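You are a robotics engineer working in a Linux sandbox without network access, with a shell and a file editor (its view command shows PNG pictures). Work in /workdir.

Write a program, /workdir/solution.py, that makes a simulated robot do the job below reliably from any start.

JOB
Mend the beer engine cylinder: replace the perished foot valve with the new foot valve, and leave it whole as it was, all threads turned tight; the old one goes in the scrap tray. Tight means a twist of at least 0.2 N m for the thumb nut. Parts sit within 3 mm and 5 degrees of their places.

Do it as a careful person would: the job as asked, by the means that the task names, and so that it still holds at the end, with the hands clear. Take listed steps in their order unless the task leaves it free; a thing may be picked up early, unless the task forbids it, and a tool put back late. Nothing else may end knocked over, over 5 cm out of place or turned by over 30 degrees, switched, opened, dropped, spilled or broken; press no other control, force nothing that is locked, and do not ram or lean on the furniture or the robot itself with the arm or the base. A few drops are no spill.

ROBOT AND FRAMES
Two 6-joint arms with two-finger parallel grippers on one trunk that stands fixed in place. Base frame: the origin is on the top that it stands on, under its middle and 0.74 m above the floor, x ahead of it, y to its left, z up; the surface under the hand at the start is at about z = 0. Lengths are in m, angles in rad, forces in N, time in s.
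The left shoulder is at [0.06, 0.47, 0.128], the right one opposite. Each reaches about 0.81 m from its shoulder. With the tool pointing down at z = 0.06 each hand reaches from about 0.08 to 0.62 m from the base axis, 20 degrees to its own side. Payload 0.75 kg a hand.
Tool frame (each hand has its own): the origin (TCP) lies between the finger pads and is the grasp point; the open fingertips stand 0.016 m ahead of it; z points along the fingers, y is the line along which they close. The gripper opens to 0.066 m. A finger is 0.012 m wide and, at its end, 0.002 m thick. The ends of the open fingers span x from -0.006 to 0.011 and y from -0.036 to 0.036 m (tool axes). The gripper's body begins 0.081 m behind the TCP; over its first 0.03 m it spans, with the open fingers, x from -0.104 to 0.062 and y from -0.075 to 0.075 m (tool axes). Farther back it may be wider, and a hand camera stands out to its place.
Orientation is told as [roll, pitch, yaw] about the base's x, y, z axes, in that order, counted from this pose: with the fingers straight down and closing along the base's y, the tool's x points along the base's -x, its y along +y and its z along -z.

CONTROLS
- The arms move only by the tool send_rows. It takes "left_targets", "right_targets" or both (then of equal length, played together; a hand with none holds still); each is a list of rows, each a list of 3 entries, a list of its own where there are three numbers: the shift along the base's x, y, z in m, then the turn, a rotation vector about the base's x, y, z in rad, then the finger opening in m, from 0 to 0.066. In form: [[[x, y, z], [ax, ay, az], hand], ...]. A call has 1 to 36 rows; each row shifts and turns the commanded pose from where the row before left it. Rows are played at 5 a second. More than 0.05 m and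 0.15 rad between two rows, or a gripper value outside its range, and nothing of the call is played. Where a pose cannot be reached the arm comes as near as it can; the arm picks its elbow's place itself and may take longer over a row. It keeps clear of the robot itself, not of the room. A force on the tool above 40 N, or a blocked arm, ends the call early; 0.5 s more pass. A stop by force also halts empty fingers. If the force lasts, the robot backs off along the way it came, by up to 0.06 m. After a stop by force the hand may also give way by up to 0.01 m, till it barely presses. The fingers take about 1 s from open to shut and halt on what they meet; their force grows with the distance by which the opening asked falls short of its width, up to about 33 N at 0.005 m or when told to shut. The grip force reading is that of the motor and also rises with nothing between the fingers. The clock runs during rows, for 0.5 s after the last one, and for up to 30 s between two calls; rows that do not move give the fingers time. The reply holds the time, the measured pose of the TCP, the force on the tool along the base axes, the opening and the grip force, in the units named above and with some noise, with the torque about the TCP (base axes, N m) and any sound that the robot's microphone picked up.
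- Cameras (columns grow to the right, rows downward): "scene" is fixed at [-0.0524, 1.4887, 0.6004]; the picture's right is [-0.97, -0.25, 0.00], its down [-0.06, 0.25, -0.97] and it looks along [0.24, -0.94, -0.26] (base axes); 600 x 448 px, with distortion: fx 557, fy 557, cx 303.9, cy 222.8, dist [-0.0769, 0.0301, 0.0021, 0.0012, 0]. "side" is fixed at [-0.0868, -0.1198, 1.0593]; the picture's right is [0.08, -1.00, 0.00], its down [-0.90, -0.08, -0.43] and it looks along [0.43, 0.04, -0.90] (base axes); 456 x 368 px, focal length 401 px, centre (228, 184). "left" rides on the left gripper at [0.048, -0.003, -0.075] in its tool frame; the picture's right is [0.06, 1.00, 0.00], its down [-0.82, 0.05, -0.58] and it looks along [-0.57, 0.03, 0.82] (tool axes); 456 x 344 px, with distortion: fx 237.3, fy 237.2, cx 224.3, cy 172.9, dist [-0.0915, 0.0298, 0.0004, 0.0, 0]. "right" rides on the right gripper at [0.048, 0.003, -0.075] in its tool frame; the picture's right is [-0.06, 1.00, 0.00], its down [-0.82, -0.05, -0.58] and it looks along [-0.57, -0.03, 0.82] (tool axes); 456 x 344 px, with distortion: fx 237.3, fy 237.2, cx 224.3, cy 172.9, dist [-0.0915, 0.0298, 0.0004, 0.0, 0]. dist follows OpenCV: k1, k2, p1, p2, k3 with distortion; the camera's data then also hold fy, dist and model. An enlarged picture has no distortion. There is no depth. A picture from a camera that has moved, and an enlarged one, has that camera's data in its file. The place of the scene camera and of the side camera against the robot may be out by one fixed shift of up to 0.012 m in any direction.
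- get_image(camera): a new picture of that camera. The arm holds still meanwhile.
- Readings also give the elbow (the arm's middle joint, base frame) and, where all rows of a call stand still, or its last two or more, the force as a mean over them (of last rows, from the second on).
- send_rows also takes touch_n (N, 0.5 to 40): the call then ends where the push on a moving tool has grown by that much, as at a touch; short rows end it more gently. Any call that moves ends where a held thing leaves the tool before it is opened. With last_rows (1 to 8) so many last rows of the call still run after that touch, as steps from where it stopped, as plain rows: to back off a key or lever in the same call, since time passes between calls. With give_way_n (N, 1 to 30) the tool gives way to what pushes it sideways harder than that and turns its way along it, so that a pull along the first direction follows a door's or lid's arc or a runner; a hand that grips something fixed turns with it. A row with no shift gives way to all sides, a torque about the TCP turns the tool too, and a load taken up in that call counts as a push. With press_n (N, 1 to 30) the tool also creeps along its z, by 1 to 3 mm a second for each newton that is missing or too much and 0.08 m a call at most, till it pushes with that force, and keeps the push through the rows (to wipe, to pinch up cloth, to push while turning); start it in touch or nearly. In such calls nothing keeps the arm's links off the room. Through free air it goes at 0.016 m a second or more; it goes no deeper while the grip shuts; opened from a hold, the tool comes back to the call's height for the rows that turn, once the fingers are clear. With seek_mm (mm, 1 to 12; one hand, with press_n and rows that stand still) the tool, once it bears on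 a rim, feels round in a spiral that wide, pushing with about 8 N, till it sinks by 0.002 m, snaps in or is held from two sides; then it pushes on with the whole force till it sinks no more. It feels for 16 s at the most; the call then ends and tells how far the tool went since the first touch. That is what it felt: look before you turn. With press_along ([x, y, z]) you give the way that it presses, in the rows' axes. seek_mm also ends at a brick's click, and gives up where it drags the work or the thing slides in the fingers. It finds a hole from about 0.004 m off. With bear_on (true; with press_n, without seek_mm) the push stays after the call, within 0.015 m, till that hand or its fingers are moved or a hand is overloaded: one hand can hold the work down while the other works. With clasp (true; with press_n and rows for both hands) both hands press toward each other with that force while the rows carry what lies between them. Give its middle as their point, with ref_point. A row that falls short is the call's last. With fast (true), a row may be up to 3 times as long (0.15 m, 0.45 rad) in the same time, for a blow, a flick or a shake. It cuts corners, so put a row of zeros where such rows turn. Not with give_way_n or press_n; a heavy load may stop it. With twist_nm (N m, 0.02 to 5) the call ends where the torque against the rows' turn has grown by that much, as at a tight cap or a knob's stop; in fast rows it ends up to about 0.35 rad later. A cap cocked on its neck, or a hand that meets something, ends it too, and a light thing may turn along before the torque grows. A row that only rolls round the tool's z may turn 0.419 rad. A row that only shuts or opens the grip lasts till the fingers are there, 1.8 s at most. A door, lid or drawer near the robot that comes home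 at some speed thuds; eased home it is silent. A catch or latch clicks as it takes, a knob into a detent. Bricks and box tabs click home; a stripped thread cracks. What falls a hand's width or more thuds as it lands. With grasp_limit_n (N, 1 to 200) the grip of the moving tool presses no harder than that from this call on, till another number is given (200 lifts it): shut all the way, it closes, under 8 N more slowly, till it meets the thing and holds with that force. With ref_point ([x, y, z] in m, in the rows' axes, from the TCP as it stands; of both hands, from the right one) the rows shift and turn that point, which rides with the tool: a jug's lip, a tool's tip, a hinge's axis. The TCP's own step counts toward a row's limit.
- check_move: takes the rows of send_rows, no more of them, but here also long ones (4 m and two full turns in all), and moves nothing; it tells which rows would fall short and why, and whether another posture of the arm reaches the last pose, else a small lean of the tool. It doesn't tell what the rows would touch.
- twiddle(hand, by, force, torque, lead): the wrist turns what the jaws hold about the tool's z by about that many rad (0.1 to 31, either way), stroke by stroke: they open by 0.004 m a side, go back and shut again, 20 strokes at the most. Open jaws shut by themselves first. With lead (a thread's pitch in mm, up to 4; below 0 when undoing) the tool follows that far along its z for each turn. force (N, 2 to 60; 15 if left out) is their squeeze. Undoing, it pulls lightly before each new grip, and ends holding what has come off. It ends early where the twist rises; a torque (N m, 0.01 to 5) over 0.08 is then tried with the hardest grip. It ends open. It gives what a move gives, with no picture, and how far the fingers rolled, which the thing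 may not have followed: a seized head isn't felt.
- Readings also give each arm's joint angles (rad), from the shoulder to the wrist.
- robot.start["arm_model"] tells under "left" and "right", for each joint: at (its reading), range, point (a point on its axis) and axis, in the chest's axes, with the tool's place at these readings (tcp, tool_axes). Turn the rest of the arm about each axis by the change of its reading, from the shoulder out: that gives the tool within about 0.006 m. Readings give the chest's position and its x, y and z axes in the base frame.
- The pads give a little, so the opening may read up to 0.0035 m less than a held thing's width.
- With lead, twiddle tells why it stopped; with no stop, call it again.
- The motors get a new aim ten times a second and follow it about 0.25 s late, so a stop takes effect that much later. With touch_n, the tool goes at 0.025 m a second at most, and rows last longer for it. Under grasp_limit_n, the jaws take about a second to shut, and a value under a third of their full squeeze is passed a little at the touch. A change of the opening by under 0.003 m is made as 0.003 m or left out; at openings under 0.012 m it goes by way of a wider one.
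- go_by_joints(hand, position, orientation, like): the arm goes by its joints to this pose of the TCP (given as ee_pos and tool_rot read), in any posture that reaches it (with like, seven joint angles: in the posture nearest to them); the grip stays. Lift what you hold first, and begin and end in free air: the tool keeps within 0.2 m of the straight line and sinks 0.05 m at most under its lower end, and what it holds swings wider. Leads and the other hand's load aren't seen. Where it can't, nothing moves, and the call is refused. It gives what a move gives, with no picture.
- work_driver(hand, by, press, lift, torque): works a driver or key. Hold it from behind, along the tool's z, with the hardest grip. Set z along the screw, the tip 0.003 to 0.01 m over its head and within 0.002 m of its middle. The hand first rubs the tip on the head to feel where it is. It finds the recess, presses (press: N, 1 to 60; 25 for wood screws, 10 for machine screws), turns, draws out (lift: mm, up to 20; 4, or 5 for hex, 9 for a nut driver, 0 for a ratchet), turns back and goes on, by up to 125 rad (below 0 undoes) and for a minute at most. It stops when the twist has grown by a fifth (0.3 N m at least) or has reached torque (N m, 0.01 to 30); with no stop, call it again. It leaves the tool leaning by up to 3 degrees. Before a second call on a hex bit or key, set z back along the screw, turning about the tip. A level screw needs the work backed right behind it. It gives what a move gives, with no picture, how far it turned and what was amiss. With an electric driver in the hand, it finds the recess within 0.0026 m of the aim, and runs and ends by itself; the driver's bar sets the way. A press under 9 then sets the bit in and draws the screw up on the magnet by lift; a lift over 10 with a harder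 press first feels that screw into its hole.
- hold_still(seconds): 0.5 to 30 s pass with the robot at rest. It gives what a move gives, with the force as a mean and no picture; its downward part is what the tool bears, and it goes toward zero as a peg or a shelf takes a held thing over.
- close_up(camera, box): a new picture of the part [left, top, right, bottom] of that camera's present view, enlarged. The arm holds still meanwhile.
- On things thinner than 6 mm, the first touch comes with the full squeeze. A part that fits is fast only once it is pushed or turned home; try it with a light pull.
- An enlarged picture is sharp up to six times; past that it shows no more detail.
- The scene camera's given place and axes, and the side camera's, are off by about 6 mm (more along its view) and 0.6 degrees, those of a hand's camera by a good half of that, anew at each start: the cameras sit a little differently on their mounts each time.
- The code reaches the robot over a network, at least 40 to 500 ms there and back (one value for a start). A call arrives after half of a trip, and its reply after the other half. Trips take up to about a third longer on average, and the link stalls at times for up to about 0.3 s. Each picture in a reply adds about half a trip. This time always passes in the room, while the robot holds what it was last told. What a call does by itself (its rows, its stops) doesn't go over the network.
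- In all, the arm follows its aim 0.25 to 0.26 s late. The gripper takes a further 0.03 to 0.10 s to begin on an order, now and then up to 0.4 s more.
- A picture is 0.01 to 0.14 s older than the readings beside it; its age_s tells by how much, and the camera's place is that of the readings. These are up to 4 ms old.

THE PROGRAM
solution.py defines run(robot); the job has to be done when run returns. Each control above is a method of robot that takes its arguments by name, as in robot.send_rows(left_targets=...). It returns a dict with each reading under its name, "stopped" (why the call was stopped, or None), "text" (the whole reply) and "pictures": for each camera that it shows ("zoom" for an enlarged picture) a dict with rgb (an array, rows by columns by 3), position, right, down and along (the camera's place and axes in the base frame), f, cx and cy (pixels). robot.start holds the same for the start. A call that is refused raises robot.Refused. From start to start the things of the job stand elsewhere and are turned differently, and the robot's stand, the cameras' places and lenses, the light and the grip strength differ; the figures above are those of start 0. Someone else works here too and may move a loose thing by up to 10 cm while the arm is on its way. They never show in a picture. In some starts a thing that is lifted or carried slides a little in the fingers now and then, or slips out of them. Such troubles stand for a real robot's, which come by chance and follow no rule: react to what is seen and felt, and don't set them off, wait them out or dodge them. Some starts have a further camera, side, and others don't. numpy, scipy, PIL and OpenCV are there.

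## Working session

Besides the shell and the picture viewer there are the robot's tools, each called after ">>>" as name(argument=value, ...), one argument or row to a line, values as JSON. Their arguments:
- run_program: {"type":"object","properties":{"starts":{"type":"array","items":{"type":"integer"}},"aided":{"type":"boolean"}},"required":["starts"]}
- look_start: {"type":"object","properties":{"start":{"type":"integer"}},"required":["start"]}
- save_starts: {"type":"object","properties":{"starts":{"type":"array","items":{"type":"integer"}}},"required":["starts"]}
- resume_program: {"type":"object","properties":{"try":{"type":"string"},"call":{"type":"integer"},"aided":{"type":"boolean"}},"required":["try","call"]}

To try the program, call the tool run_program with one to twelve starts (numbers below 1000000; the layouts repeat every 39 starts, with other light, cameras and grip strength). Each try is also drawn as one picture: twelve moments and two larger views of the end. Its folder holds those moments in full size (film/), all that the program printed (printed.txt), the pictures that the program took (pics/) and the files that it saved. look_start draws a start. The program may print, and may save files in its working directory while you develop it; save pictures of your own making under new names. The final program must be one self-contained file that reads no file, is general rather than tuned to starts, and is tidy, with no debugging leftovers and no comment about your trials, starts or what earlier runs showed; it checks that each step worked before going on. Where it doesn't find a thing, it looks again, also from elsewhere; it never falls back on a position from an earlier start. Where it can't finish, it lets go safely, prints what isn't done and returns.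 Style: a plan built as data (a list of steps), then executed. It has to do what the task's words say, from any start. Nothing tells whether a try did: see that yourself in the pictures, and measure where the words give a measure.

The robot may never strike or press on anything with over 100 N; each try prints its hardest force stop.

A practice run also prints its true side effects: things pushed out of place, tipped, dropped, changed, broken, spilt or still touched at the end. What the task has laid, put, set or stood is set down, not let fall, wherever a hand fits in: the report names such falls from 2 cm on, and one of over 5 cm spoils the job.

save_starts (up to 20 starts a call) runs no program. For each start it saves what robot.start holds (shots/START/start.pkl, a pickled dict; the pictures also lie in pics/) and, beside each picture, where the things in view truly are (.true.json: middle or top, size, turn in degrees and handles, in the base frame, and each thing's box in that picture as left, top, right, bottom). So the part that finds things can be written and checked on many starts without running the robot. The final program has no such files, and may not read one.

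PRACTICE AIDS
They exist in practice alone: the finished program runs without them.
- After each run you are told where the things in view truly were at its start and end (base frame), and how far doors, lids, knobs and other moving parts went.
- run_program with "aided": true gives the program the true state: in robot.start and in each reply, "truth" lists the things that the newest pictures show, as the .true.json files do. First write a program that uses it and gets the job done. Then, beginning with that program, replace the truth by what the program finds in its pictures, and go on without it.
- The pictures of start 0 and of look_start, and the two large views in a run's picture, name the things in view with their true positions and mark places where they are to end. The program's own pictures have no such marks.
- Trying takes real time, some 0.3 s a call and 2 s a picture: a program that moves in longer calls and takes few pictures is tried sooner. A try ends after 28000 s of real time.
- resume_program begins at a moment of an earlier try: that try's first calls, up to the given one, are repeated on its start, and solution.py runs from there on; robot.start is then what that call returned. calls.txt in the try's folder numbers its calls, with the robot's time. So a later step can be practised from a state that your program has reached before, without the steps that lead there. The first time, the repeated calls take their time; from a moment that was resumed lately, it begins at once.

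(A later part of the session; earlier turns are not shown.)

```bash
cd /workdir && sed -n 1080,1620p solution.py
```

```text
CELL, HALF = 0.004, 0.6


def grid(middle, half, step):
    side = np.arange(-half, half + step / 2, step)
    return np.stack(np.meshgrid(middle[0] + side, middle[1] + side, [0.0], indexing="ij"), -1)[:, :, 0]


def distance_to(mask):
    return cv2.distanceTransform((~mask).astype(np.uint8), cv2.DIST_L2, 5) * CELL


def by_seat(name, T, within=0.008):
    return name in SEATS and np.hypot(*(T - SEATS[name])[:2, 3]) < within and tilt_of(T) < 60 * DEG


class Bench:
    """Where the things are, in the axes of the cylinder's base, and the room that they leave."""

    def __init__(self):
        self.floor = grid((0, 0), HALF, CELL)
        self.bare = np.zeros(self.floor.shape[:2], bool)
        self.things, self.last, self.reliefs = {}, {}, {}

    def note(self, name, T):
        self.things[name] = self.last[name] = T
        self.reliefs.clear()

    def forget(self, name):
        self.reliefs.clear()
        return self.things.pop(name, None)

    def on_cylinder(self, name):
        """Whether a part is in or straight above its seat."""
        T = self.things[name]
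        return name == "base" or (by_seat(name, T) and tilt_of(T) < UPRIGHT)

    def in_tray(self, name):
        middle = apply(inv(self.things["tray"]) @ self.things[name], KINDS[name].middle)
        return np.abs(middle / (0.05, 0.036, 0.035)).max() < 1

    def cells(self, points):
        return tuple(np.clip(np.round((points[:, :2] + HALF) / CELL).astype(int), 0, len(self.floor) - 1).T)

    def relief(self, margin=0.0, but=()):
        """The height of the highest thing within margin of each cell."""
        key = margin, tuple(but)
        if key not in self.reliefs:
            if margin:
                size = 2 * round(margin / CELL) + 1
                heights = cv2.dilate(self.relief(0.0, but), cv2.getStructuringElement(cv2.MORPH_ELLIPSE, (size, size)))
            else:
                heights = np.full(self.bare.shape, -0.002, np.float32)
                for name in set(self.things) - set(but):
                    points = apply(self.things[name], KINDS[name].skin)
                    np.maximum.at(heights, self.cells(points), points[:, 2].astype(np.float32))
            self.reliefs[key] = heights
        return self.reliefs[key]

    def rise(self, points, margin, but=()):
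        """How far points have to rise to be above everything within margin of them."""
        return (self.relief(margin, but)[self.cells(points)] - points[:, 2]).max()

    def room(self, points, but=()):
        """The widest of some margins that points keep from everything."""
        return next((m for m in (0.028, 0.02, 0.012, 0.008, CELL, CELL / 4) if self.rise(points, m, but) < 0), 0.0)

    def clutter(self, points):
        """Of those of some points that are low, the share that is over neither bare wood nor a known thing."""
        cells = self.cells(points[points[:, 2] < 0.05])
        return (~self.bare[cells] & (self.relief(0.008)[cells] < 0)).sum() / max(len(cells[0]), 100)

    def ways_out(self, name, length):
        """The shifts along the bench that take a part the farthest from the other things, the best first."""
        space = distance_to(self.relief(0.0, (name,)) > 0)
        middle = apply(self.things[name], KINDS[name].middle)
        return sorted((length * spin(angle * DEG)[:3, 0] for angle in ALL_ROUND[::2]),
                      key=lambda way: -space[self.cells(spaced(middle, middle + way, CELL))].mean())[:4]

    def off_wall(self, points):
        """How far some points keep from the wall, with its back to which the leaflet stands."""
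        return 0.0965 - apply(inv(self.things["leaflet"]), points)[:, 0].max() if "leaflet" in self.things else np.inf

    def top(self):
        """The cells of the bench's top as far as it has been seen: those within the wide stretches of bare wood."""
        ahead = apply(inv(self.things["mast"]), self.floor)[..., 0]
        wide = np.argwhere((distance_to(~self.bare) > 0.018) & (ahead > -0.05))
        hull = cv2.fillConvexPoly(np.zeros(self.bare.shape, np.uint8), cv2.convexHull(wide[:, ::-1].astype(np.int32)), 1)
        return distance_to(hull > 0) < 0.008

    def ledges(self):
        """The places on other things where a fallen part may come to lie."""
        tops = (("cover", 0.016, (0.016, 0.038, 0)), ("cover", 0.016, (-0.016, 0.038, 0)),
                ("base", 0.034, (0, 0.048, 0)), ("base", 0.034, (0, 0.016, 0)), ("tray", 0.004, (0.022, 0, 0)))
        return [apply(self.things[name], UP * height + side * np.array(aside))
                for name, height, aside in tops if name in self.things for side in (1, -1)]

    def sunk(self, name, T):
        """How deep a thing at T would reach into what it lies on."""
        lowest = -KINDS[name].depth(T)
        top = self.relief(0.0, (name,))[self.cells(apply(T, [KINDS[name].middle]))][0]
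        return (top if 0 < top < lowest + 0.01 and not by_seat(name, T) else 0) - lowest

    def aloft(self, name, T):
        """How high a thing at T would float above all that could bear it."""
        return -self.rise(apply(T, KINDS[name].skin), 0.0, (name, "leaflet")) - 0.002

    def mistaken(self, name, T, eye):
        """Whether what is seen at T, away from its seat, is another thing: it is inside that, or in line with its axis."""
        middle = apply(T, [KINDS[name].middle])
        others = [(KINDS[other], place) for other, place in self.things.items() if other != name]
        axes = [([Round(0.005, 0, 2 * kind.middle[2])], place) for kind, place in others if isinstance(kind, Part)]
        inside = hidden(middle, middle + UP * 1e-5, [(kind.solids, place) for kind, place in others], 0.003)
        return not by_seat(name, T) and (inside[0] or name in SEATS and hidden(2 * middle - eye, eye, axes)[0])

    def scan(self, view, camera, wood, covered):
        """Note which of the cells that a picture shows are bare wood; those in a shadow stay what they were."""
        seen = apply(inv(camera), self.floor)
        pixels = view.project(seen)
        shown = view.inside(pixels, 4) & (np.linalg.norm(seen, axis=-1) < 0.6)
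        shown &= sample(covered.astype(np.float32), pixels) == 0
        plain = self.bare | (sample(view.off_tint(wood), pixels) < 1)
        self.bare[shown] = (plain & (sample(view.likeness(wood, None), pixels) < 0.5))[shown]

    def free_place(self, name, waist, elbow_room):
        """The best place to stand a part: on bare wood before the robot, in easy reach, out of the work's way; or None."""
        part, relief = KINDS[name], self.relief(0.0, (name,))
        reach = np.linalg.norm(self.floor - waist, axis=-1)
        around = distance_to(~self.bare | (relief > 0)) - part.radius
        slack = [around - 0.03, reach - 0.23, 0.46 - reach]
        if part.tall:
            slack.append(distance_to(relief > TALL) - part.radius - 0.05 - elbow_room)
            slack += [np.linalg.norm(self.floor - self.things[site][:3, 3], axis=-1) - 0.15
                      for site in ("base", "new valve", "tray") if site in self.things]
        else:
            slack.append(distance_to(relief > TALL) - 0.1 - elbow_room)
        score = np.minimum(np.min(slack, 0), 0.01) - 0.06 * np.linalg.norm(self.floor, axis=-1)
        ahead, left, _ = np.moveaxis(apply(inv(self.things["mast"]), self.floor), -1, 0)
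        score[(around < 0.012) | (reach < 0.19) | (reach > 0.52) | (ahead < -0.07) | (left > 0.55)] = -np.inf
        return self.floor[np.unravel_index(score.argmax(), score.shape)] if np.isfinite(score.max()) else None


# ---------------------------------------------------------------- getting about

HEADROOM = 0.045


class Hand:
    """Moves the hand, and what it holds, clear of the things on the bench."""

    def __init__(self, arm, bench):
        self.arm, self.bench = arm, bench
        self.held = self.hold = self.width = None
        self.foiled = []

    @property
    def load(self):
        """The held part's solids, as the fingers squash them."""
        part, way = KINDS[self.held], self.hold[1, :3]
        squash = pose(axes=np.eye(3) - np.outer(way, way) * max(1 - (self.arm.opening + 0.0016) / self.width, 0))
        return [Placed(solid, squash) for solid in part.solids] if part.soft else part.solids

    def points(self, T, opening, load=True):
        """Points all over the hand and its load at T, the lower the farther they are from the fingertips."""
        points = hand_points(round(opening + 0.002, 2))
        slack = 0.04 * np.linalg.norm(points - UP * TIP_Z, axis=1)
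        points = apply(T, points) - UP * slack[:, None]
        if self.held and load:
            return np.vstack([points, apply(T @ self.hold, KINDS[self.held].skin[::2])])
        return points

    def tool_for(self, T):
        """The tool's pose that has the held part's foot at T; down between the rods it can lean only a little."""
        part, tool = KINDS[self.held], T @ inv(self.hold)
        if by_seat(self.held, T, 0.02) and apply(SEATS[self.held], part.middle)[2] < 0.05:
            proper = T @ inv(part.hold)
            turn = gap_between(proper, tool)[3:]
            axes = rot(unit(turn) * min(np.linalg.norm(turn), 2 * DEG)) @ proper[:3, :3]
            tool = pose(T[:3, 3] - axes @ self.hold[:3, 3], axes)
        return tool

    def off_bench(self, T, opening, level=0.0):
        """How far the tool has to rise from T for the fingertips to clear the bench, or a higher level."""
        return max(level + 0.0005 - self.points(T, opening, False)[:, 2].min(), 0.0)

    def hover(self, T, opening, least=0.0, but=()):
        """T, raised till the hand and its load are well above everything near them."""
        points = self.points(T, opening)
        return raised(T, max(self.bench.rise(points, 0.024, but) + 0.013, HEADROOM - points[:, 2].min(), least))

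    def posture(self, T):
        """The joint angles for T, or None where the arm falls short or its links would touch something."""
        q = self.arm.reading_for(T)[1]
        if q is None:
            return None
        shoulder, elbow, wrist = apply(self.arm.to_bench, self.arm.chain.frames(q)[1][[1, 2, 4]])
        links = np.vstack([spaced((shoulder + elbow) / 2, elbow, 0.01), spaced(elbow, wrist, 0.01)])
        off_wall = min(self.bench.off_wall(links) - 0.03, self.bench.off_wall(self.points(T, OPEN)))
        return q if off_wall > 0.025 and self.bench.rise(links - UP * 0.035, 0.04, ("arm's foot",)) < 0 else None

    def choose(self, options, opening, but=(), least=CELL):
        """Of options, each a tool pose, a penalty and a value, the value of the one that is easiest to get at, or None."""
        ranked = []
        for T, penalty, value in options:
            points = self.points(T, opening, False)
            room = self.bench.room(points, but)
            roll = wrap(tool_angles(T)[0] - self.arm.heading(T[:3, 3])) * self.arm.chain.axes[5, 2]
            if room >= least:
                penalty += 20 * self.bench.clutter(points) + 3 * sum(close(T, other, 0.03, 0.6) for other in self.foiled)
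                penalty += 300 * max(0.115 - np.linalg.norm(points - self.arm.shoulder, axis=1).min(), 0)
                ranked.append((penalty + 0.024 / room + 0.1 * abs(roll - self.arm.q[5]) + 0.05 * roll ** 2, T, value, room))
        for _, T, value, room in sorted(ranked, key=lambda entry: entry[0]):
            if self.posture(T) is not None and self.posture(self.hover(T, opening, 0.02)) is not None:
                return value
        return None

    def rise(self):
        """Straight up into free air, and away from the mast, which is too tall to get over."""
        arm = self.arm
        top = self.hover(arm.tool, arm.opening, but=("mast",))
        if top[2, 3] > arm.tool[2, 3] + 0.005:
            arm.plumb(top)
        if self.hover(top, OPEN)[2, 3] > 0.5 > top[2, 3]:
            away = unit((top - self.bench.things["mast"])[:3, 3] * (1, 1, 0))
            arm.go(self.hover(pose(0.04 * away) @ top, arm.opening, but=("mast",)))

    def arch(self, start, goal, turn, opening):
        """The heights above the straight way that clear everything on it, or None if they are out of reach."""
        shares = np.linspace(0, 1, int(np.linalg.norm(gap_between(start, goal)[:3]) / 0.015 + abs(turn) / 0.12) + 4)
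        line = between(start, goal, turn, shares)
        need = np.array([self.hover(T, opening)[2, 3] for T in line])
        need[1:-1] = np.max([need[:-2], need[1:-1], need[2:]], 0)
        tops = np.minimum(np.maximum.accumulate(need), np.maximum.accumulate(need[::-1])[::-1])
        heights = tops - [T[2, 3] for T in line]
        for T, height in list(zip(line, heights))[2:-1:3]:
            if self.posture(spin_about(raised(T, height), self.arm.heading(T[:3, 3]))) is None:
                return None
        return np.r_[0, shares, 1], np.r_[0, heights, 0]

    def route(self, goal, opening):
        """Legs over everything on the way to a goal in free air; where that is out of reach, by a nearer way."""
        arm, q = self.arm, self.posture(goal)
        if q is None:
            return None
        start, turn = arm.tool, arm.turn_to(q)
        arch = self.arch(start, goal, turn, opening)
        if arch is not None:
            return [(goal, arch)]
        yaw = tool_angles(between(start, goal, turn, [0.5])[0])[0]
        for aside, share, reach in product((0, 20, -20), (0, 1, 0.5), (0.33, 0.26, 0.4, 0.48)):
            heading = arm.heading((start + (goal - start) * share)[:3, 3]) + aside * DEG
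            via = self.hover(pose(arm.waist + reach * spin(heading)[:3, 0], tool_axes(yaw)), opening)
            if self.posture(via) is not None:
                legs = [(b, self.arch(a, b, turn / 2, opening)) for a, b in ((start, via), (via, goal))]
                if all(arch is not None for _, arch in legs):
                    return legs
        return None

    def reach(self, goal, opening=None):
        """Go to a goal in free air, if there is a way; returns whether there is."""
        self.rise()
        legs = self.route(goal, max(self.arm.opening, opening or 0))
        for T, arch in legs or ():
            self.arm.asked = self.arm.asked if opening is None else opening
            self.arm.go(T, arch=arch)
        return legs is not None

    def travel(self, goal, opening=None):
        if not self.reach(goal, opening):
            raise Trouble("the arm finds no way there")

    def shut(self, name, width):
        """Grip a part, and take it off the bench's list."""
        self.arm.grip(0)
        if not width - (max(0.35 * width, 0.005) if KINDS[name].soft else 0.005) < self.arm.opening < width + 0.003:
            raise Trouble(f"the fingers did not get the {name}")
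        hold = inv(self.arm.tool) @ self.bench.forget(name)
        gripped = apply(hold, UP * apply(inv(hold), PADS)[2])
        self.held, self.hold, self.width = name, pose((0, -gripped[1], 0)) @ hold, width

    def let_go(self, opening):
        self.bench.note(self.held, self.arm.tool @ self.hold)
        self.held = None
        self.arm.grip(opening)


def spin_about(T, yaw):
    """The tool pose T, turned about its own z to this yaw."""
    return pose(T[:3, 3], tool_axes(yaw, tool_angles(T)[1]))


# ---------------------------------------------------------------- looking

SIDES = ((0, 8), (65, 10), (-65, 10), (0, 24), (120, 0), (-120, 0), (0, -8))
SWEEP = ((0.18, 0.2), (0.0, 0.2), (-0.14, 0.0), (-0.15, -0.12), (0.03, -0.15), (0.15, 0.0), (0.13, -0.22))


class Lookout:
    """Finds the things with the hand's camera, and keeps the arm's calibration."""

    def __init__(self, hand):
        self.hand, self.arm, self.bench = hand, hand.arm, hand.bench
        self.eye, self.wood = Eye(hand.arm), None
        self.landmark = CYLINDER.solids
        self.hopes = {name: np.ones(self.bench.bare.shape) for name in KINDS}

    def screens(self, camera, but=()):
        """All that may hide something from the camera, in its axes."""
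        tool, hand = inv(self.eye.mount), self.hand
        bodies = [(fingers(self.arm.opening, 0.0007), tool)]
        if hand.held and hand.held not in but:
            bodies.append((hand.load, tool @ hand.hold))
        return bodies + [(KINDS[name].solids, inv(camera) @ T) for name, T in self.bench.things.items() if name not in but]

    def stand_off(self, target, turn, lean, distance=0.33):
        """Bring the camera to where it sees target from one side; returns whether the arm gets there."""
        T = pose(axes=tool_axes(self.arm.heading(target) + turn * DEG)) @ pitched(-lean * DEG)
        ahead = self.eye.mount[:3, 3] + distance * np.array([-np.sin(18 * DEG), 0, np.cos(18 * DEG)])
        return self.hand.reach(self.hand.hover(pose(target - apply(T, ahead)) @ T, OPEN), None if self.hand.held else OPEN)

    def views(self, target, distance=0.3):
        """Stand off from target on one side after another."""
        return (True for turn, lean in SIDES if self.stand_off(target, turn, lean, distance))

    def sight(self, picture=None):
        """Correct the calibration by a sight of the cylinder's base; returns whether it was recognised."""
        cal, whole = self.arm.cal, self.landmark is CYLINDER.solids
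        view, camera = picture or self.eye.picture(BASE.skin[::40], 25 if len(cal.sights) < 3 else 6)
        levers = cal.levers(self.arm.q)
        T, J = cal.expect(view.told, levers)
        others = self.screens(camera, self.bench.things if whole else ("base",))
        fit = locate(view, self.landmark, T, J @ cal.cov @ J.T + cal.wobble(T, 2), others)
        if fit.share < 0.5 or fit.count < 40:
            return False
        cal.sights.append((view.told, levers, fit))
        cal.solve()
        return True

    def sight_fingers(self):
        """Correct the camera's place on the hand by a sight of the fingertips against bare wood."""
        arm, cal = self.arm, self.arm.cal
        arm.grip(0.035)
        view, _ = self.eye.picture(apply(arm.tool, [(0.01, y, z) for y in (-0.026, 0.026) for z in (TIP_Z, -0.012)]), 15)
        T = inv(self.eye.mount)
        A = adjoint(inv(T))
        fit = locate(view, fingers(arm.opening), T, A @ cal.cov[cal.MOUNT, cal.MOUNT] @ A.T + cal.wobble(T, 0.5))
        if fit.share < 0.5:
            return False
        cal.finger_sights.append((self.eye.nominal, fit))
        cal.solve()
        return True

    def find_cylinder(self):
        """Look over the bench from high up, and make the cylinder's base the origin."""
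        arm, cal = self.arm, self.arm.cal
        for heading, lean in ((-55, 10), (-25, 10), (-85, 10), (-55, 25), (-55, -3)):
            arm.go(standing(*arm.waist[:2], 0.33, heading * DEG) @ pose((0.22, 0, 0), TOOL_DOWN) @ pitched(-lean * DEG))
            view, camera = self.eye.picture()
            self.wood = np.median(view.tint[:view.height // 4], (0, 1)) if self.wood is None else self.wood
            mask, shown = view.likeness(self.wood, CYLINDER.tint), ~view.covered(self.screens(camera))
            for T in likely_poses(view, camera, mask, shown, CYLINDER, grid(camera[:3, 3], 0.45, 0.005).reshape(-1, 3), 5):
                cal.guess = T
                if self.sight((view, camera)):
                    return
                cal.guess = np.eye(4)
        raise Trouble("the cylinder was not found")

    def has_tint(self, view, kind, T, others):
        """Whether a thing that is known by its tint shows it, at T in the camera's axes."""
        if kind.tint is None:
            return True
        marks = apply(T, kind.marks)
        pixels = view.project(marks[~hidden(marks, np.zeros(3), others)])
        return sample(view.likeness(self.wood, kind.tint), pixels).sum() > 0.15 * view.inside(pixels).sum()

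    def fit(self, name, guesses, picture=None, shift=0.003, turn=2.0):
        """Fit a thing at the best of some guesses and note its pose; returns whether it was recognised."""
        kind, searching = KINDS[name], len(guesses) > 1
        view, camera = picture or self.eye.picture(np.vstack([apply(T, kind.skin[::11]) for T in guesses]), max(12, 2400 * shift))
        others = self.screens(camera, (name,))
        edges = view.tinted(self.wood, kind.tint) if kind.outline else view

        def near(T):
            lift, lean = (0.004, 5 * DEG if tilt_of(T) > 0.2 else DEG) if isinstance(kind, Part) else (0.00005, 0.01 * DEG)
            spread = doubt(T, pose(apply(T, kind.marks.mean(0))), (shift, shift, lift), (lean, lean, turn * DEG))
            return locate(edges, kind.outline or kind.solids, inv(camera) @ T, spread, others, 1 if searching else 3)

        def merit(fit):
            T = camera @ fit.T
            if fit.count < kind.count or searching and self.bench.mistaken(name, T, camera[:3, 3]):
                return 0.0
            return fit.least - 15 * max(self.bench.sunk(name, T) - 0.004, searching * (self.bench.aloft(name, T) - 0.006), 0)

        def worth(fit):
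            return max(merit(fit) - kind.share, 0) * fit.count

        fits = [near(T) for T in guesses]
        for keep in (5, 2) if searching else (1,):
            fits = sorted(fits, key=merit)[-keep:]
            fits += [near(camera @ fit.T) for fit in fits if merit(fit) < kind.share + 0.1]
        fit = max(fits, key=lambda fit: (worth(fit), merit(fit)))
        if worth(fit) and 180 in kind.tilts and not by_seat(name, camera @ fit.T):
            flipped = near(kind.flipped(camera @ fit.T))
            fit = flipped if worth(flipped) > 1.5 * worth(fit) + 8 else fit
        if merit(fit) < kind.share + 0.1 * searching or not self.has_tint(view, kind, fit.T, others):
            return False
        T = camera @ fit.T
        back = (camera - T)[:3, 3]
        self.bench.note(name, pose(back / back[2] * max(self.bench.sunk(name, T) - 0.0015, 0)) @ T)
        return True

    def glance(self, wanted=(), around=(0, 0), half=0.45):
        """Take in all that the camera sees: the wanted things, if they are in view, and where the wood is bare."""
        view, camera = self.eye.picture()
        for name in wanted:
            kind, hope = KINDS[name], self.hopes[name]
            mask, shown = view.likeness(self.wood, kind.tint), ~view.covered(self.screens(camera))
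            places = grid(around, half, max(0.003, kind.radius / 25)).reshape(-1, 3)
            places = places[np.linalg.norm(places - self.arm.waist, axis=1) < 0.72]
            for T in likely_poses(view, camera, mask, shown, kind, places, 3, lambda some: hope[self.bench.cells(some)]):
                spot = apply(T, kind.marks.mean(0)) * (1, 1, 0)
                guesses = [pose(spot - apply(rest, kind.marks.mean(0)) * (1, 1, 0)) @ rest for rest in kind.rests]
                if self.fit(name, guesses, (view, camera) if kind.radius > 0.1 else None, 0.006, 6):
                    break
                if not kind.tint:
                    hope[np.linalg.norm(self.bench.floor - spot, axis=-1) < 0.016] *= 0.5
        self.bench.scan(view, camera, self.wood, view.covered(self.screens(camera)))

    def missing(self, names):
        return [name for name in names if name not in self.bench.things]

    def overviews(self):
        """Stand off from one stretch of the bench after another, and again from other sides."""
        return (True for first, (x, y) in product(range(4), SWEEP)
                if any(self.stand_off(np.array([x, y, 0]), turn, lean + 6, 0.36) for turn, lean in SIDES[first:]))

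    def sweep(self, needed):
        """Look over the bench till the needed things are found."""
        for looks, _ in enumerate(self.overviews(), 1):
            self.glance(self.missing(needed))
            if looks >= 5 and not self.missing(needed):
                return
        raise Trouble("not found: " + ", ".join(self.missing(needed)))

    def searches(self, name, last):
        """Look for a thing step by step: at its seat, toppled where it last was, round about, then all over the bench."""
        kind, seated = KINDS[name], by_seat(name, last, 0.03)
        place = apply(last, kind.middle) * (1, 1, 0)
        ledges = [ledge for ledge in self.bench.ledges() if np.hypot(*(ledge - place)[:2]) < 0.07 + kind.length]
        for _ in self.views(place + UP * min(last[2, 3], ROD_TOP) / 2 * (np.hypot(*place[:2]) < 0.1)):
            for guesses in kind.perches(SEATS[name]) if seated else ():
                yield self.fit(name, guesses, None, 0.004, 6)
            yield self.fit(name, [pose((last - rest)[:3, 3] * (1, 1, 0)) @ rest for rest in kind.rests], None, 0.005, 6)
            yield self.glance([name], place, 0.3)
            for ledge in ledges:
                yield self.fit(name, [pose(ledge) @ rest for rest in kind.rests], None, 0.009, 6)
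        for _ in self.overviews():
            yield self.glance([name])

    def borne_out(self, name):
        """Whether a find is on the bench, and is seen in the same pose from two sides if the arm reaches them."""
        T, looks = self.bench.things[name], 0
        middle = apply(T, KINDS[name].middle)
        if not self.bench.top()[self.bench.cells(middle[None])][0]:
            return False
        before = unit(self.eye.place - middle)
        for _ in self.views(middle):
            side = unit(self.eye.place - middle)
            if side @ before > np.cos(15 * DEG):
                continue
            if self.fit(name, [T, raised(T, self.bench.sunk(name, T))]):
                if close(T, self.bench.things[name], 0.007, 8 * DEG):
                    return True
                T, before = self.bench.things[name], side
            if (looks := looks + 1) > 3:
                break
        return not looks

    def find(self, name):
        """Find a thing that is not where it was; the likeliest places are near, were bare and are not yet tried."""
        self.bench.forget(name)
        away = np.linalg.norm((self.bench.floor - self.bench.last[name][:3, 3])[..., :2], axis=-1)
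        self.hopes[name] = np.where(distance_to(self.bench.bare) < 0.005, 1.0, 0.5) / np.hypot(1, away / 0.25)
        self.hopes[name][~self.bench.top()] *= 0.5
        for _ in self.searches(name, self.bench.last[name]):
            T = self.bench.things.get(name)
            if T is not None and (KINDS[name].tint or by_seat(name, T) or self.borne_out(name)):
                return
            self.bench.forget(name)
        raise Trouble(f"the {name} was not found")

    def confirm(self, name):
        """Look whether a thing is where it was; if it isn't, find it. Returns whether it was there."""
        T = self.bench.things[name]
        if not self.fit(name, [T]):
            self.find(name)
            alike = [self.bench.things[name] @ spin(angle * DEG) for angle in KINDS[name].spins]
            self.bench.note(name, max(alike, key=lambda found: found[:3, 0] @ T[:3, 0]))
        return close(T, self.bench.things[name], 0.008, 0.2)

    def tray_is_empty(self):
        """Whether the scrap tray's floor is red all over."""
        floor = grid((0, 0), 0.05, 0.001)[:, 16:-16].reshape(-1, 3) + UP * 0.004
        floor = apply(self.bench.things["tray"], floor)
        view, camera = self.eye.picture(floor)
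        seen = apply(inv(camera), floor)
        pixels = view.project(seen[~hidden(seen, np.zeros(3), self.screens(camera, ("old valve",)))])
        redness = (sample(view.tint, pixels[view.inside(pixels)]) - self.wood) @ RED / np.dot(RED, RED)
        return (redness < 0.35).sum() < 20

    def regard_load(self):
        """Measure how the held part sits in the fingers, in which it may have slid or swung; returns whether that is seen."""
        hand, part, mount = self.hand, KINDS[self.hand.held], self.eye.mount
        view, camera = self.eye.picture(apply(self.arm.tool @ hand.hold, part.skin[::7]), 16)
        others, down = self.screens(camera, (hand.held, *self.bench.things)), -self.arm.tool[2, :3]
        pads, fits = pose(PADS), []
        for swings in ((0,), (-4, 4, -9, 9, -15, 15)):
            for drop, swing in [(drop, swing) for drop in (0, 0.003, 0.006, 0.009) for swing in swings]:
                guess = pose(down * drop) @ pads @ pitched(swing * DEG) @ inv(pads) @ hand.hold
                spread = doubt(guess, pads, (0.0012, 0.0005, 0.001), np.array([0.5, 0.5 if part.soft else 1.2, 1]) * DEG)
                fit = locate(view, hand.load, inv(mount) @ guess, spread, others, 1)
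                fits.append((fit.share - 5 * drop - 0.06 * bool(swing), len(fits), fit))
            merit, _, fit = max(fits)
            if merit > 0.5:
                break
        if fit.share > 0.38:
            hand.hold = mount @ fit.T
        return fit.share > 0.38


# ---------------------------------------------------------------- the work

SWING = 2.8
FREE_NUT = 0.171
TIGHT = 0.3
OFF_NUT = NUT.width + 0.01
PECKS = [(0, 0)] + [0.00055 * np.sqrt(k) * np.array([np.cos(2.4 * k), np.sin(2.4 * k)]) for k in range(16)]


class Grip(NamedTuple):
    """A way to take a part: its pose on the bench and in the tool, its width there, and the opening to come with."""
```

```bash
cd /workdir && sed -n 1620,2140p solution.py
```

```text
    """A way to take a part: its pose on the bench and in the tool, its width there, and the opening to come with."""

    place: np.ndarray
    hold: np.ndarray
    width: float
    opening: float


class Fitter:
    """The steps of the job; each may be begun again after a trouble."""

    def __init__(self, robot):
        self.arm, self.bench = Arm(robot), Bench()
        self.hand = Hand(self.arm, self.bench)
        self.look = Lookout(self.hand)

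    def survey(self):
        """Find the cylinder, calibrate the arm on it, and find the other things."""
        arm, bench, look = self.arm, self.bench, self.look
        if not arm.cal.sights:
            look.find_cylinder()
        bench.note("base", np.eye(4))
        for name in ["old valve", "cage"] + OUTSIDE:
            bench.note(name, SEATS[name])
        sights = 0
        for turn, lean in SIDES:
            bench.note("arm's foot", pose(arm.waist))
            bench.note("mast", inv(arm.cal.base))
            if sights < 4 and look.stand_off(UP * 0.05, turn, lean, 0.34):
                sights += look.sight()
        if sights < 3:
            raise Trouble("the cylinder was not made out from enough sides")
        look.sweep(["leaflet", "tray", "new valve"])
        look.find("tray")
        if not any(look.sight_fingers() for _ in look.views(self.clear_place("cage"), 0.25)):
            raise Trouble("the fingers were not made out")

    def clear_place(self, name, elbow_room=0.0):
        """A place to stand a part, which has just been seen to be free."""
        seen, overviews = [], self.look.overviews()
        for _ in range(16):
            place = self.bench.free_place(name, self.arm.waist, elbow_room)
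            if place is not None:
                if any(np.linalg.norm(place - other) < 0.05 for other in seen):
                    return place
                seen.append(place)
            if any(overviews if place is None else self.look.views(place)):
                self.look.glance()
        raise Trouble(f"there is no free place for the {name}")

    def best_grip(self, name, grips, least=CELL):
        """Of grips with one opening, each with its penalty, the one that is easiest to get at, or None."""
        bench = self.bench
        beside = [other for other in bench.things if other == name or bench.on_cylinder(name) and bench.on_cylinder(other)]
        options = [(grip.place @ inv(grip.hold), penalty, grip) for grip, penalty in grips]
        return self.hand.choose(options, grips[0][0].opening, beside, least) if grips else None

    def proper_grip(self, name):
        """The grip on an upright part with which it can be seated, if possible facing as it did; or None."""
        part, T = KINDS[name], self.bench.things[name]
        if tilt_of(T) > UPRIGHT * (0.4 if part.tall else 1):
            return None
        seated = self.bench.on_cylinder(name)
        poses = [standing(*T[:3, 3], angle * DEG + (0 if seated else yaw_of(T)))
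                 for angle in (part.seat_spins if seated else part.spins)]
        return self.best_grip(name, [(Grip(T, part.hold, part.width, wide_for(part.width)), 0.6 * (k > 0))
                                     for k, T in enumerate(poses)])

    def slanted_grips(self, name, width, frames, opening, most_tilt):
        """Grips across a part in any pose from which it can be set down at most_tilt or less, with their penalties."""
        hand, part, T = self.hand, KINDS[name], self.bench.things[name]
        level, grips = 0.002 - part.depth(T) if part.depth(T) < -0.002 else 0.0, []
        for frame, slant, flip in product(frames, np.arange(0, 360, 6) * DEG, (0, np.pi)):
            tool = T @ frame @ pitched(slant) @ pose(axes=tool_axes(flip)) @ pose(-PADS - (0.003, 0, 0))
            if tilt_of(tool) < np.pi - MOST_LEAN or (lift := hand.off_bench(tool, opening, level)) > 0.004:
                continue
            for lift in (lift, 0.005):
                hold = inv(raised(tool, lift)) @ T
                rest = part.rest_for(hold)
                lean = np.pi - min(tilt_of(tool), tilt_of(rest @ inv(hold)))
                if (lean < MOST_LEAN + DEG and tilt_of(rest) < most_tilt and hand.off_bench(rest @ inv(hold), opening) < 0.006
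                        and not any(part.overhangs(place, hold, opening) for place in (T, rest))):
                    askew = abs(tool[2, 1]) + abs(hold[1, 2]) * np.hypot(*hold[1, :2])
                    penalty = 2 * lean + 3 * tilt_of(rest) + 20 * apply(rest, part.middle)[2] + 3 * askew + 300 * lift
                    grips.append((Grip(T, hold, width, opening), penalty))
        return grips

    def any_grip(self, name):
        """A grip on a part as it lies, or None.

        Those that bring it more upright come first; where there is little room, the fingers open no wider than they must.
        """
        part, T = KINDS[name], self.bench.things[name]
        for gain, wide, (width, frames) in product((20 * DEG, -np.pi), (True, False), part.spans(T)):
            opening, least = (wide_for(width), CELL) if wide else (min(width + 0.008, OPEN), CELL / 4)
            grips = self.slanted_grips(name, width, frames, opening, max(tilt_of(T) - gain, (part.sway + 1) * DEG))
            if grip := self.best_grip(name, grips, least):
                return grip
        return None

    def take(self, name, grip_for):
        """Grip a part and lift it clear; grip_for gives the way to do so from where it is."""
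        arm, bench, hand, look = self.arm, self.bench, self.hand, self.look
        for _ in range(4):
            grip = grip_for(name)
            if grip is None:
                raise Trouble(f"the hand has no room at the {name}")
            T, hold, width, opening = grip
            bench.note(name, T)
            above = hand.hover(T @ inv(hold), wide_for(width), 0.02)
            hand.travel(above, wide_for(width))
            if bench.on_cylinder(name):
                look.sight()
            if look.confirm(name):
                break
        else:
            raise Trouble(f"the {name} does not stay where it is seen")
        if not close(arm.tool, above, 0.015, 0.1):
            hand.travel(above, wide_for(width))
        arm.asked = opening
        goal = bench.things[name] @ inv(hold)
        goal = raised(goal, hand.off_bench(goal, opening))
        try:
            arm.descend(goal)
            hand.shut(name, width)
        except Trouble:
            if not bench.on_cylinder(name):
                hand.foiled.append(goal)
            raise
        arm.go(raised(arm.tool, 0.015), 0.03, touching=True)
        hand.rise()

    def set_down(self, places, opening):
        """Set the held part down in the best of some poses, each with its penalty."""
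        hand, name, options = self.hand, self.hand.held, []
        for T, penalty in places:
            short = hand.off_bench(T @ inv(hand.hold), opening)
            if short < 0.012:
                options.append((raised(T, short) @ inv(hand.hold), penalty + 100 * short, raised(T, short)))
        T = hand.choose(options, opening)
        if T is None:
            raise Trouble(f"the hand has no room to set the {name} down")
        hand.travel(hand.hover(T @ inv(hand.hold), opening, 0.02))
        hold = hand.hold
        if self.look.regard_load() and tilt_of(inv(hold) @ hand.hold) > 8 * DEG:
            raise Trouble(f"the {name} has swung in the fingers")
        self.lower(T)
        hand.let_go(opening)
        hand.rise()

    def lower(self, T):
        """Bring the held part straight down till it just bears on what is under it at T."""
        arm, goal = self.arm, self.hand.tool_for(T)
        if arm.tool[2, 3] > goal[2, 3] + 0.012:
            arm.plumb(raised(goal, 0.007), 0.06)
        arm.go(goal, 0.015, touching=True)
        for _ in range(5):
            height = arm.tool[2, 3]
            arm.rows([np.r_[0, 0, -0.0012, 0, 0, 0]])
            if height - arm.tool[2, 3] < 0.0005:
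                break

    def put_by(self, place):
        """Set the held part down on the bench, as upright as the grip allows, and look how it has come to rest."""
        name = self.hand.held
        rest, outward = KINDS[name].rest_for(self.hand.hold), unit(place - self.arm.waist)
        poses = [standing(*place, angle * DEG) @ rest for angle in ALL_ROUND]
        self.set_down([(T, T[:3, 2] @ outward) for T in poses], wide_for(self.hand.width))
        self.look.confirm(name)

    def fingertip_on(self, name, way):
        """The tool's pose with the shut fingertips on a part's top, behind its middle for a shift this way; or None."""
        bench, options = self.bench, []
        points = apply(bench.things[name], KINDS[name].skin)
        rim = points[(points @ (UP - 0.15 * unit(way))).argmax()]
        for side, lean, yaw in product(ALL_ROUND[::2], (5, 18, 30, 45), ALL_ROUND[::2]):
            tool = spin(side * DEG) @ pitched(lean * DEG) @ pose(axes=tool_axes(yaw * DEG))
            tips = apply(tool, hand_points(0.0))
            for inset in (0.003, 0.007):
                T = pose(rim + inset * unit(way) - tips[tips[:, 2].argmin()]) @ tool
                if bench.room(self.hand.points(pose(way) @ T, 0.0), (name,)):
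                    options.append((T, lean / 15 + 600 * inset, T))
        return self.hand.choose(options, 0.0, (name,), CELL / 4)

    def slide_out(self, name):
        """Draw a part out of a tight corner, under the shut fingertips."""
        for way in self.bench.ways_out(name, 0.05):
            if (T := self.fingertip_on(name, way)) is not None:
                break
        else:
            raise Trouble(f"no fingertip gets at the {name}")
        self.hand.travel(self.hand.hover(T, 0.0, 0.02), 0.0)
        self.hand.foiled.append(T)
        self.arm.descend(raised(T, 0.003))
        self.arm.rows([np.zeros(6)] * 4 + [np.r_[way / 20, 0, 0, 0]] * 20, press_n=2, press_along=[0, 0, -1])
        self.bench.note(name, pose(way / 2) @ self.bench.things[name])
        self.look.find(name)

    def take_anyhow(self, name):
        """Pick a part up as it lies, minding the rack, which a leaning hand could meet."""
        part, bench = KINDS[name], self.bench
        place = apply(bench.things[name], part.middle) * (1, 1, 0)
        if "rack" not in bench.things and any(self.look.views(place)):
            self.look.glance(["rack"], place, 0.22)
        for _ in range(3):
            if self.any_grip(name):
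                break
            self.slide_out(name)
        self.take(name, self.any_grip)

    def stand_up(self, name):
        """Have a part stand where the hand has room for the proper grip; one that lies is turned up in stages."""
        for _ in range(8):
            if self.proper_grip(name):
                return
            place = self.clear_place(name, 0.05)
            self.take_anyhow(name)
            self.put_by(place)
        raise Trouble(f"the {name} does not stand")

    def fetch(self, name):
        """Take a part in the proper grip."""
        self.stand_up(name)
        self.take(name, self.proper_grip)

    def park(self, name):
        """Have a part stand on the bench, out of the way of the work."""
        self.stand_up(name)
        if np.hypot(*self.bench.things[name][:2, 3]) < 0.08 + 0.05 * KINDS[name].tall:
            place = self.clear_place(name)
            self.fetch(name)
            self.put_by(place)

    def in_tray(self, name):
        """Look whether a part lies in the scrap tray."""
        bench, look = self.bench, self.look
        loose = self.hand.held != name and not bench.on_cylinder(name)
        expected = loose and bench.in_tray(name)
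        for _ in look.views(bench.things["tray"][:3, 3]):
            look.confirm("tray")
            if not expected:
                break
            if not look.tray_is_empty():
                return True
        if loose:
            look.confirm(name)
        return loose and bench.in_tray(name)

    def scrap(self, name):
        """Have a part lie in the scrap tray."""
        hand, part = self.hand, KINDS[name]
        if self.in_tray(name):
            return
        if self.proper_grip(name):
            self.fetch(name)
        else:
            self.take_anyhow(name)
        self.in_tray(name)
        tray = self.bench.things["tray"]
        tools = [(spin(self.arm.heading(tray[:3, 3])) @ pitched(-lean * DEG) @ pose(axes=tool_axes(yaw * DEG)), lean / 8)
                 for lean in (0, 12, 24) for yaw in ALL_ROUND[::2]]
        self.set_down([(pose(apply(tray, (x, 0, 0.004))) @ part.resting(tool @ hand.hold), penalty + 40 * abs(x))
                       for x in (0, 0.02, -0.02) for tool, penalty in tools], hand.width + 0.012)
        if not self.in_tray(name):
            raise Trouble(f"the {name} is not in the tray")

    def check_load(self):
        if not self.look.regard_load():
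            raise Trouble(f"the {self.hand.held} was not made out in the fingers")

    def enter(self, T, gate, host):
        """Feed the held part, upright as at T, into a close fit; where it stays on the rim, try beside."""
        arm, hand = self.arm, self.hand
        top = self.bench.things[host]
        centre = T[:2, 3] + 0.5 * apply(top, UP * (gate - top[2, 3]))[:2]
        for attempt, aside in enumerate(PECKS):
            above = pose((*(centre + aside), gate + 0.003), T[:3, :3])
            arm.plumb(hand.tool_for(raised(above, 0.001)), 0.02 if attempt else 0.06)
            if attempt % 6 == 2 or (not attempt and gate == max(KINDS[hand.held].gates)):
                self.look.regard_load()
                self.look.sight()
            goal, foot = hand.tool_for(above), hand.hold[:3, 3]
            arm.settle(goal, 0.0004, foot, 0.02)
            for _ in range(4):
                height = apply(arm.tool, foot)[2]
                arm.go(raised(goal, height - above[2, 3] - 0.0035), 0.01, touching=True)
                if apply(arm.tool, foot)[2] < gate - 0.0025:
                    return
                if height < gate + 0.0015 and apply(arm.tool, foot)[2] > height - 0.001:
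                    break
        raise Trouble(f"the {hand.held} does not go in")

    def seat(self, name):
        """Put a part in its place on the cylinder."""
        bench, hand, part = self.bench, self.hand, KINDS[name]
        self.fetch(name)
        seats = [(SEATS[name] @ spin(angle * DEG), 2.0 * bool(angle)) for angle in part.seat_spins]
        T = hand.choose([(hand.tool_for(T), penalty, T) for T, penalty in seats], wide_for(part.width),
                        [n for n in bench.things if bench.on_cylinder(n)])
        if T is None:
            raise Trouble(f"the hand has no room at the {name}'s seat")
        hand.travel(hand.hover(hand.tool_for(T), wide_for(part.width)))
        self.check_load()
        for gate, host in part.gates.items():
            self.enter(T, gate, host)
        self.lower(T)
        hand.let_go(wide_for(part.width))
        hand.rise()
        self.look.sight()
        self.look.confirm(name)
        self.check_seat(name)

    def check_seat(self, name, most_tilt=3 * DEG):
        T = self.bench.things[name]
        if not by_seat(name, T, 0.0028) or T[2, 3] > SEATS[name][2, 3] + 0.0025 or tilt_of(T) > most_tilt:
            raise Trouble(f"the {name} does not sit in its place")

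    def wind(self, end):
        """Turn the open fingers to one end of the wrist's swing."""
        self.arm.roll(self.arm.q[5] - end)

    def nut_grip(self, T):
        """The tool's pose, at its present yaw, with a nut at T on its axis."""
        return pose(T[:3, 3] + UP * NUT.tip, tool_axes(tool_angles(self.arm.tool)[0])) @ pose((-NUT.aside, 0, -TIP_Z))

    def over_rod(self, name, opening=None):
        """Bring the hand over a nut's rod, ready for pure turns of the wrist."""
        place = SEATS[name][:3, 3] + UP * 0.03
        self.hand.travel(self.hand.hover(pose(place, tool_axes(self.arm.heading(place))), wide_for(NUT.width), 0.025), opening)
        self.arm.take_aim()

    def comes_up(self):
        """Pull lightly on what is in the fingers; returns whether it follows."""
        arm = self.arm
        height, force = arm.tool[2, 3], arm.reply["left_ft_force"][2]
        for _ in range(5):
            arm.rows([np.r_[UP * 0.004, 0, 0, 0]])
            if arm.reply["left_ft_force"][2] < force - 10:
                break
            if arm.tool[2, 3] > height + 0.003:
                return True
        return False

    def unscrew(self, name):
        """Spin a nut off its rod and stand it on the bench."""
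        arm, bench, hand, look = self.arm, self.bench, self.hand, self.look
        if not bench.on_cylinder(name):
            return self.park(name)
        place = self.clear_place(name)
        self.over_rod(name, OFF_NUT)
        look.sight()
        look.landmark = BASE.solids
        look.confirm(name)
        for _ in range(14):
            self.wind(-SWING)
            T = bench.things[name]
            arm.descend(self.nut_grip(T), 0.001)
            hand.shut(name, NUT.width)
            arm.roll(-2 * SWING, 0.0015)
            if T[2, 3] > FREE_NUT - 0.0015 and self.comes_up():
                return self.put_by(place)
            hand.let_go(OFF_NUT)
            bench.note(name, raised(T, min(PITCH * SWING / np.pi, FREE_NUT - T[2, 3])))
        raise Trouble(f"the {name} does not come off")

    def start_nut(self, name):
        """Put a nut on its rod and turn it till the thread takes."""
        arm, hand = self.arm, self.hand
        if not self.on_rod(self.bench.things[name]):
            self.fetch(name)
            self.over_rod(name)
            self.wind(SWING)
            self.check_load()
            T = standing(*SEATS[name][:2, 3], FREE_NUT, yaw_of(arm.tool @ hand.hold))
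            self.enter(T, ROD_TOP, "base")
            self.lower(T)
            arm.roll(2 * SWING, -PITCH, twist_nm=TIGHT)
            hand.let_go(OFF_NUT)

    def on_rod(self, T):
        return np.hypot(T[0, 3], abs(T[1, 3]) - ROD_Y) < 0.004 and 0.15 < T[2, 3] < ROD_TOP - 0.002

    def stroke(self, name, angle, rate=0.41):
        """Turn a nut down its rod, or up it by a negative angle; returns whether it came tight."""
        arm, T = self.arm, self.bench.things[name]
        self.wind(angle / 2)
        arm.descend(self.nut_grip(T), 0.001)
        self.hand.shut(name, NUT.width)
        tight = arm.roll(angle, -PITCH * angle / (2 * np.pi), rate, twist_nm=TIGHT if angle > 0 else 4 * TIGHT)
        tight = tight and by_seat(name, arm.tool @ self.hand.hold, 0.0065)
        self.hand.let_go(OFF_NUT)
        self.bench.note(name, raised(T, -PITCH * (angle / 2 - arm.q[5]) / (2 * np.pi)))
        return tight

    def height_of(self, name):
        """Look how far a nut stands above its seat; endless if it is not on its rod."""
        self.over_rod(name, OFF_NUT)
        self.look.confirm(name)
        return (self.bench.things[name] - SEATS[name])[2, 3] if self.on_rod(self.bench.things[name]) else np.inf

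    def run_down(self, name):
        """Have a nut on its rod, all but touching the cover, which one tight nut alone would tip."""
        for _ in range(7):
            self.start_nut(name)
            height = self.height_of(name)
            if -0.0008 < height < 0.001:
                return
            if height < np.inf:
                angle = 2 * np.pi * (height - (0.0009 if height > 0.0025 else 0.0004)) / PITCH
                count = int(np.ceil(abs(angle) / (2 * SWING)))
                if any(self.stroke(name, angle / count) for _ in range(count)) and self.height_of(name) > 0.002:
                    self.stroke(name, -2 * SWING)
                    raise Trouble(f"the {name} binds on its rod")
        raise Trouble(f"the {name} does not run down")

    def tighten(self, *nuts):
        """Turn the nuts by turns, a little at a time to keep the cover level, till each stops a new stroke early."""
        in_a_row = 0
        for name in nuts * 12:
            if abs(self.height_of(name)) > 0.002:
                in_a_row = 0
                for nut in sorted(nuts, key=self.height_of):
                    self.run_down(nut)
            else:
                in_a_row = in_a_row + 1 if self.stroke(name, 3.0, 0.1) and self.arm.q[5] > 0 else 0
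            if in_a_row > len(nuts):
                return
        raise Trouble("the nuts do not come tight")

    def inspect(self):
        """Look whether the cylinder is whole as it was."""
        self.look.landmark = CYLINDER.solids
        if not any(self.look.sight() and self.look.fit("cover", [SEATS["cover"]]) for _ in self.look.views(UP * 0.08, 0.34)):
            raise Trouble("the cylinder does not look whole")
        self.check_seat("cover", 1.6 * DEG)

    def withdraw(self):
        """Leave the hand open and high above the bench, near the arm's foot."""
        heading = self.arm.heading(np.zeros(3)) + 30 * DEG
        self.hand.travel(standing(*self.arm.waist[:2], 0.3, heading) @ pose((0.22, 0, 0), TOOL_DOWN), OPEN)

    def free_hand(self):
        """After a trouble: give up a part that has left the fingers or is fast on its rod, and set any other down."""
        arm, hand, name = self.arm, self.hand, self.hand.held
        if name:
            arm.grip(0)
            if arm.opening < hand.width / 2:
                hand.let_go(0.0)
                self.bench.forget(name)
            elif self.on_rod(arm.tool @ hand.hold):
                hand.let_go(wide_for(NUT.width))
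        elif not arm.asked:
            arm.grip(min(arm.opening + 0.012, OPEN))
        hand.rise()
        if hand.held:
            self.put_by(self.clear_place(name, 0.05))

    def recover(self):
        """Get ready to begin a step again, and find what has been lost."""
        self.free_hand()
        for name in self.look.missing(self.bench.last):
            self.look.find(name)

    def give_up(self):
        """Set down what is in the hand, search no more, and take the hand clear."""
        self.bench.last = dict(self.bench.things)
        self.free_hand()
        self.withdraw()


# ---------------------------------------------------------------- the plan

PLAN = [
    (Fitter.survey, (), "find the things"),
    (Fitter.stand_up, ("new valve",), "stand the new valve upright"),
    (Fitter.unscrew, ("left nut",), "take off the left nut"),
    (Fitter.unscrew, ("right nut",), "take off the right nut"),
    (Fitter.park, ("cover",), "take off the cover"),
    (Fitter.park, ("piston",), "take out the piston"),
    (Fitter.park, ("barrel",), "take off the barrel"),
    (Fitter.park, ("cage",), "take out the valve cage"),
    (Fitter.scrap, ("old valve",), "put the perished valve in the scrap tray"),
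    (Fitter.seat, ("new valve",), "fit the new valve"),
    (Fitter.seat, ("cage",), "put back the valve cage"),
    (Fitter.seat, ("barrel",), "put back the barrel"),
    (Fitter.seat, ("piston",), "put back the piston"),
    (Fitter.seat, ("cover",), "put back the cover"),
    (Fitter.run_down, ("left nut",), "run the left nut down"),
    (Fitter.run_down, ("right nut",), "run the right nut down"),
    (Fitter.tighten, ("right nut", "left nut"), "tighten the nuts"),
    (Fitter.inspect, (), "make sure that the cylinder is whole"),
    (Fitter.scrap, ("old valve",), "make sure that the perished valve is in the scrap tray"),
    (Fitter.withdraw, (), "take the hand clear"),
]
ATTEMPTS = 8


def carry_out(fitter, step, arguments, purpose):
    """Do one step, beginning it again after a trouble; returns whether it got done."""
    for attempt in range(ATTEMPTS):
        try:
            if attempt:
                fitter.recover()
            step(fitter, *arguments)
            return True
        except Trouble as trouble:
            print(f"Trouble while trying to {purpose}: {trouble}")
    return False


def run(robot):
    fitter = Fitter(robot)
    for number, (step, arguments, purpose) in enumerate(PLAN):
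        if not carry_out(fitter, step, arguments, purpose):
            carry_out(fitter, Fitter.give_up, (), "let go safely")
            print("Not done: " + "; ".join(purpose for _, _, purpose in PLAN[number:]))
            return
    print("The cylinder is whole again with its new valve, and the old one is in the scrap tray.")
```

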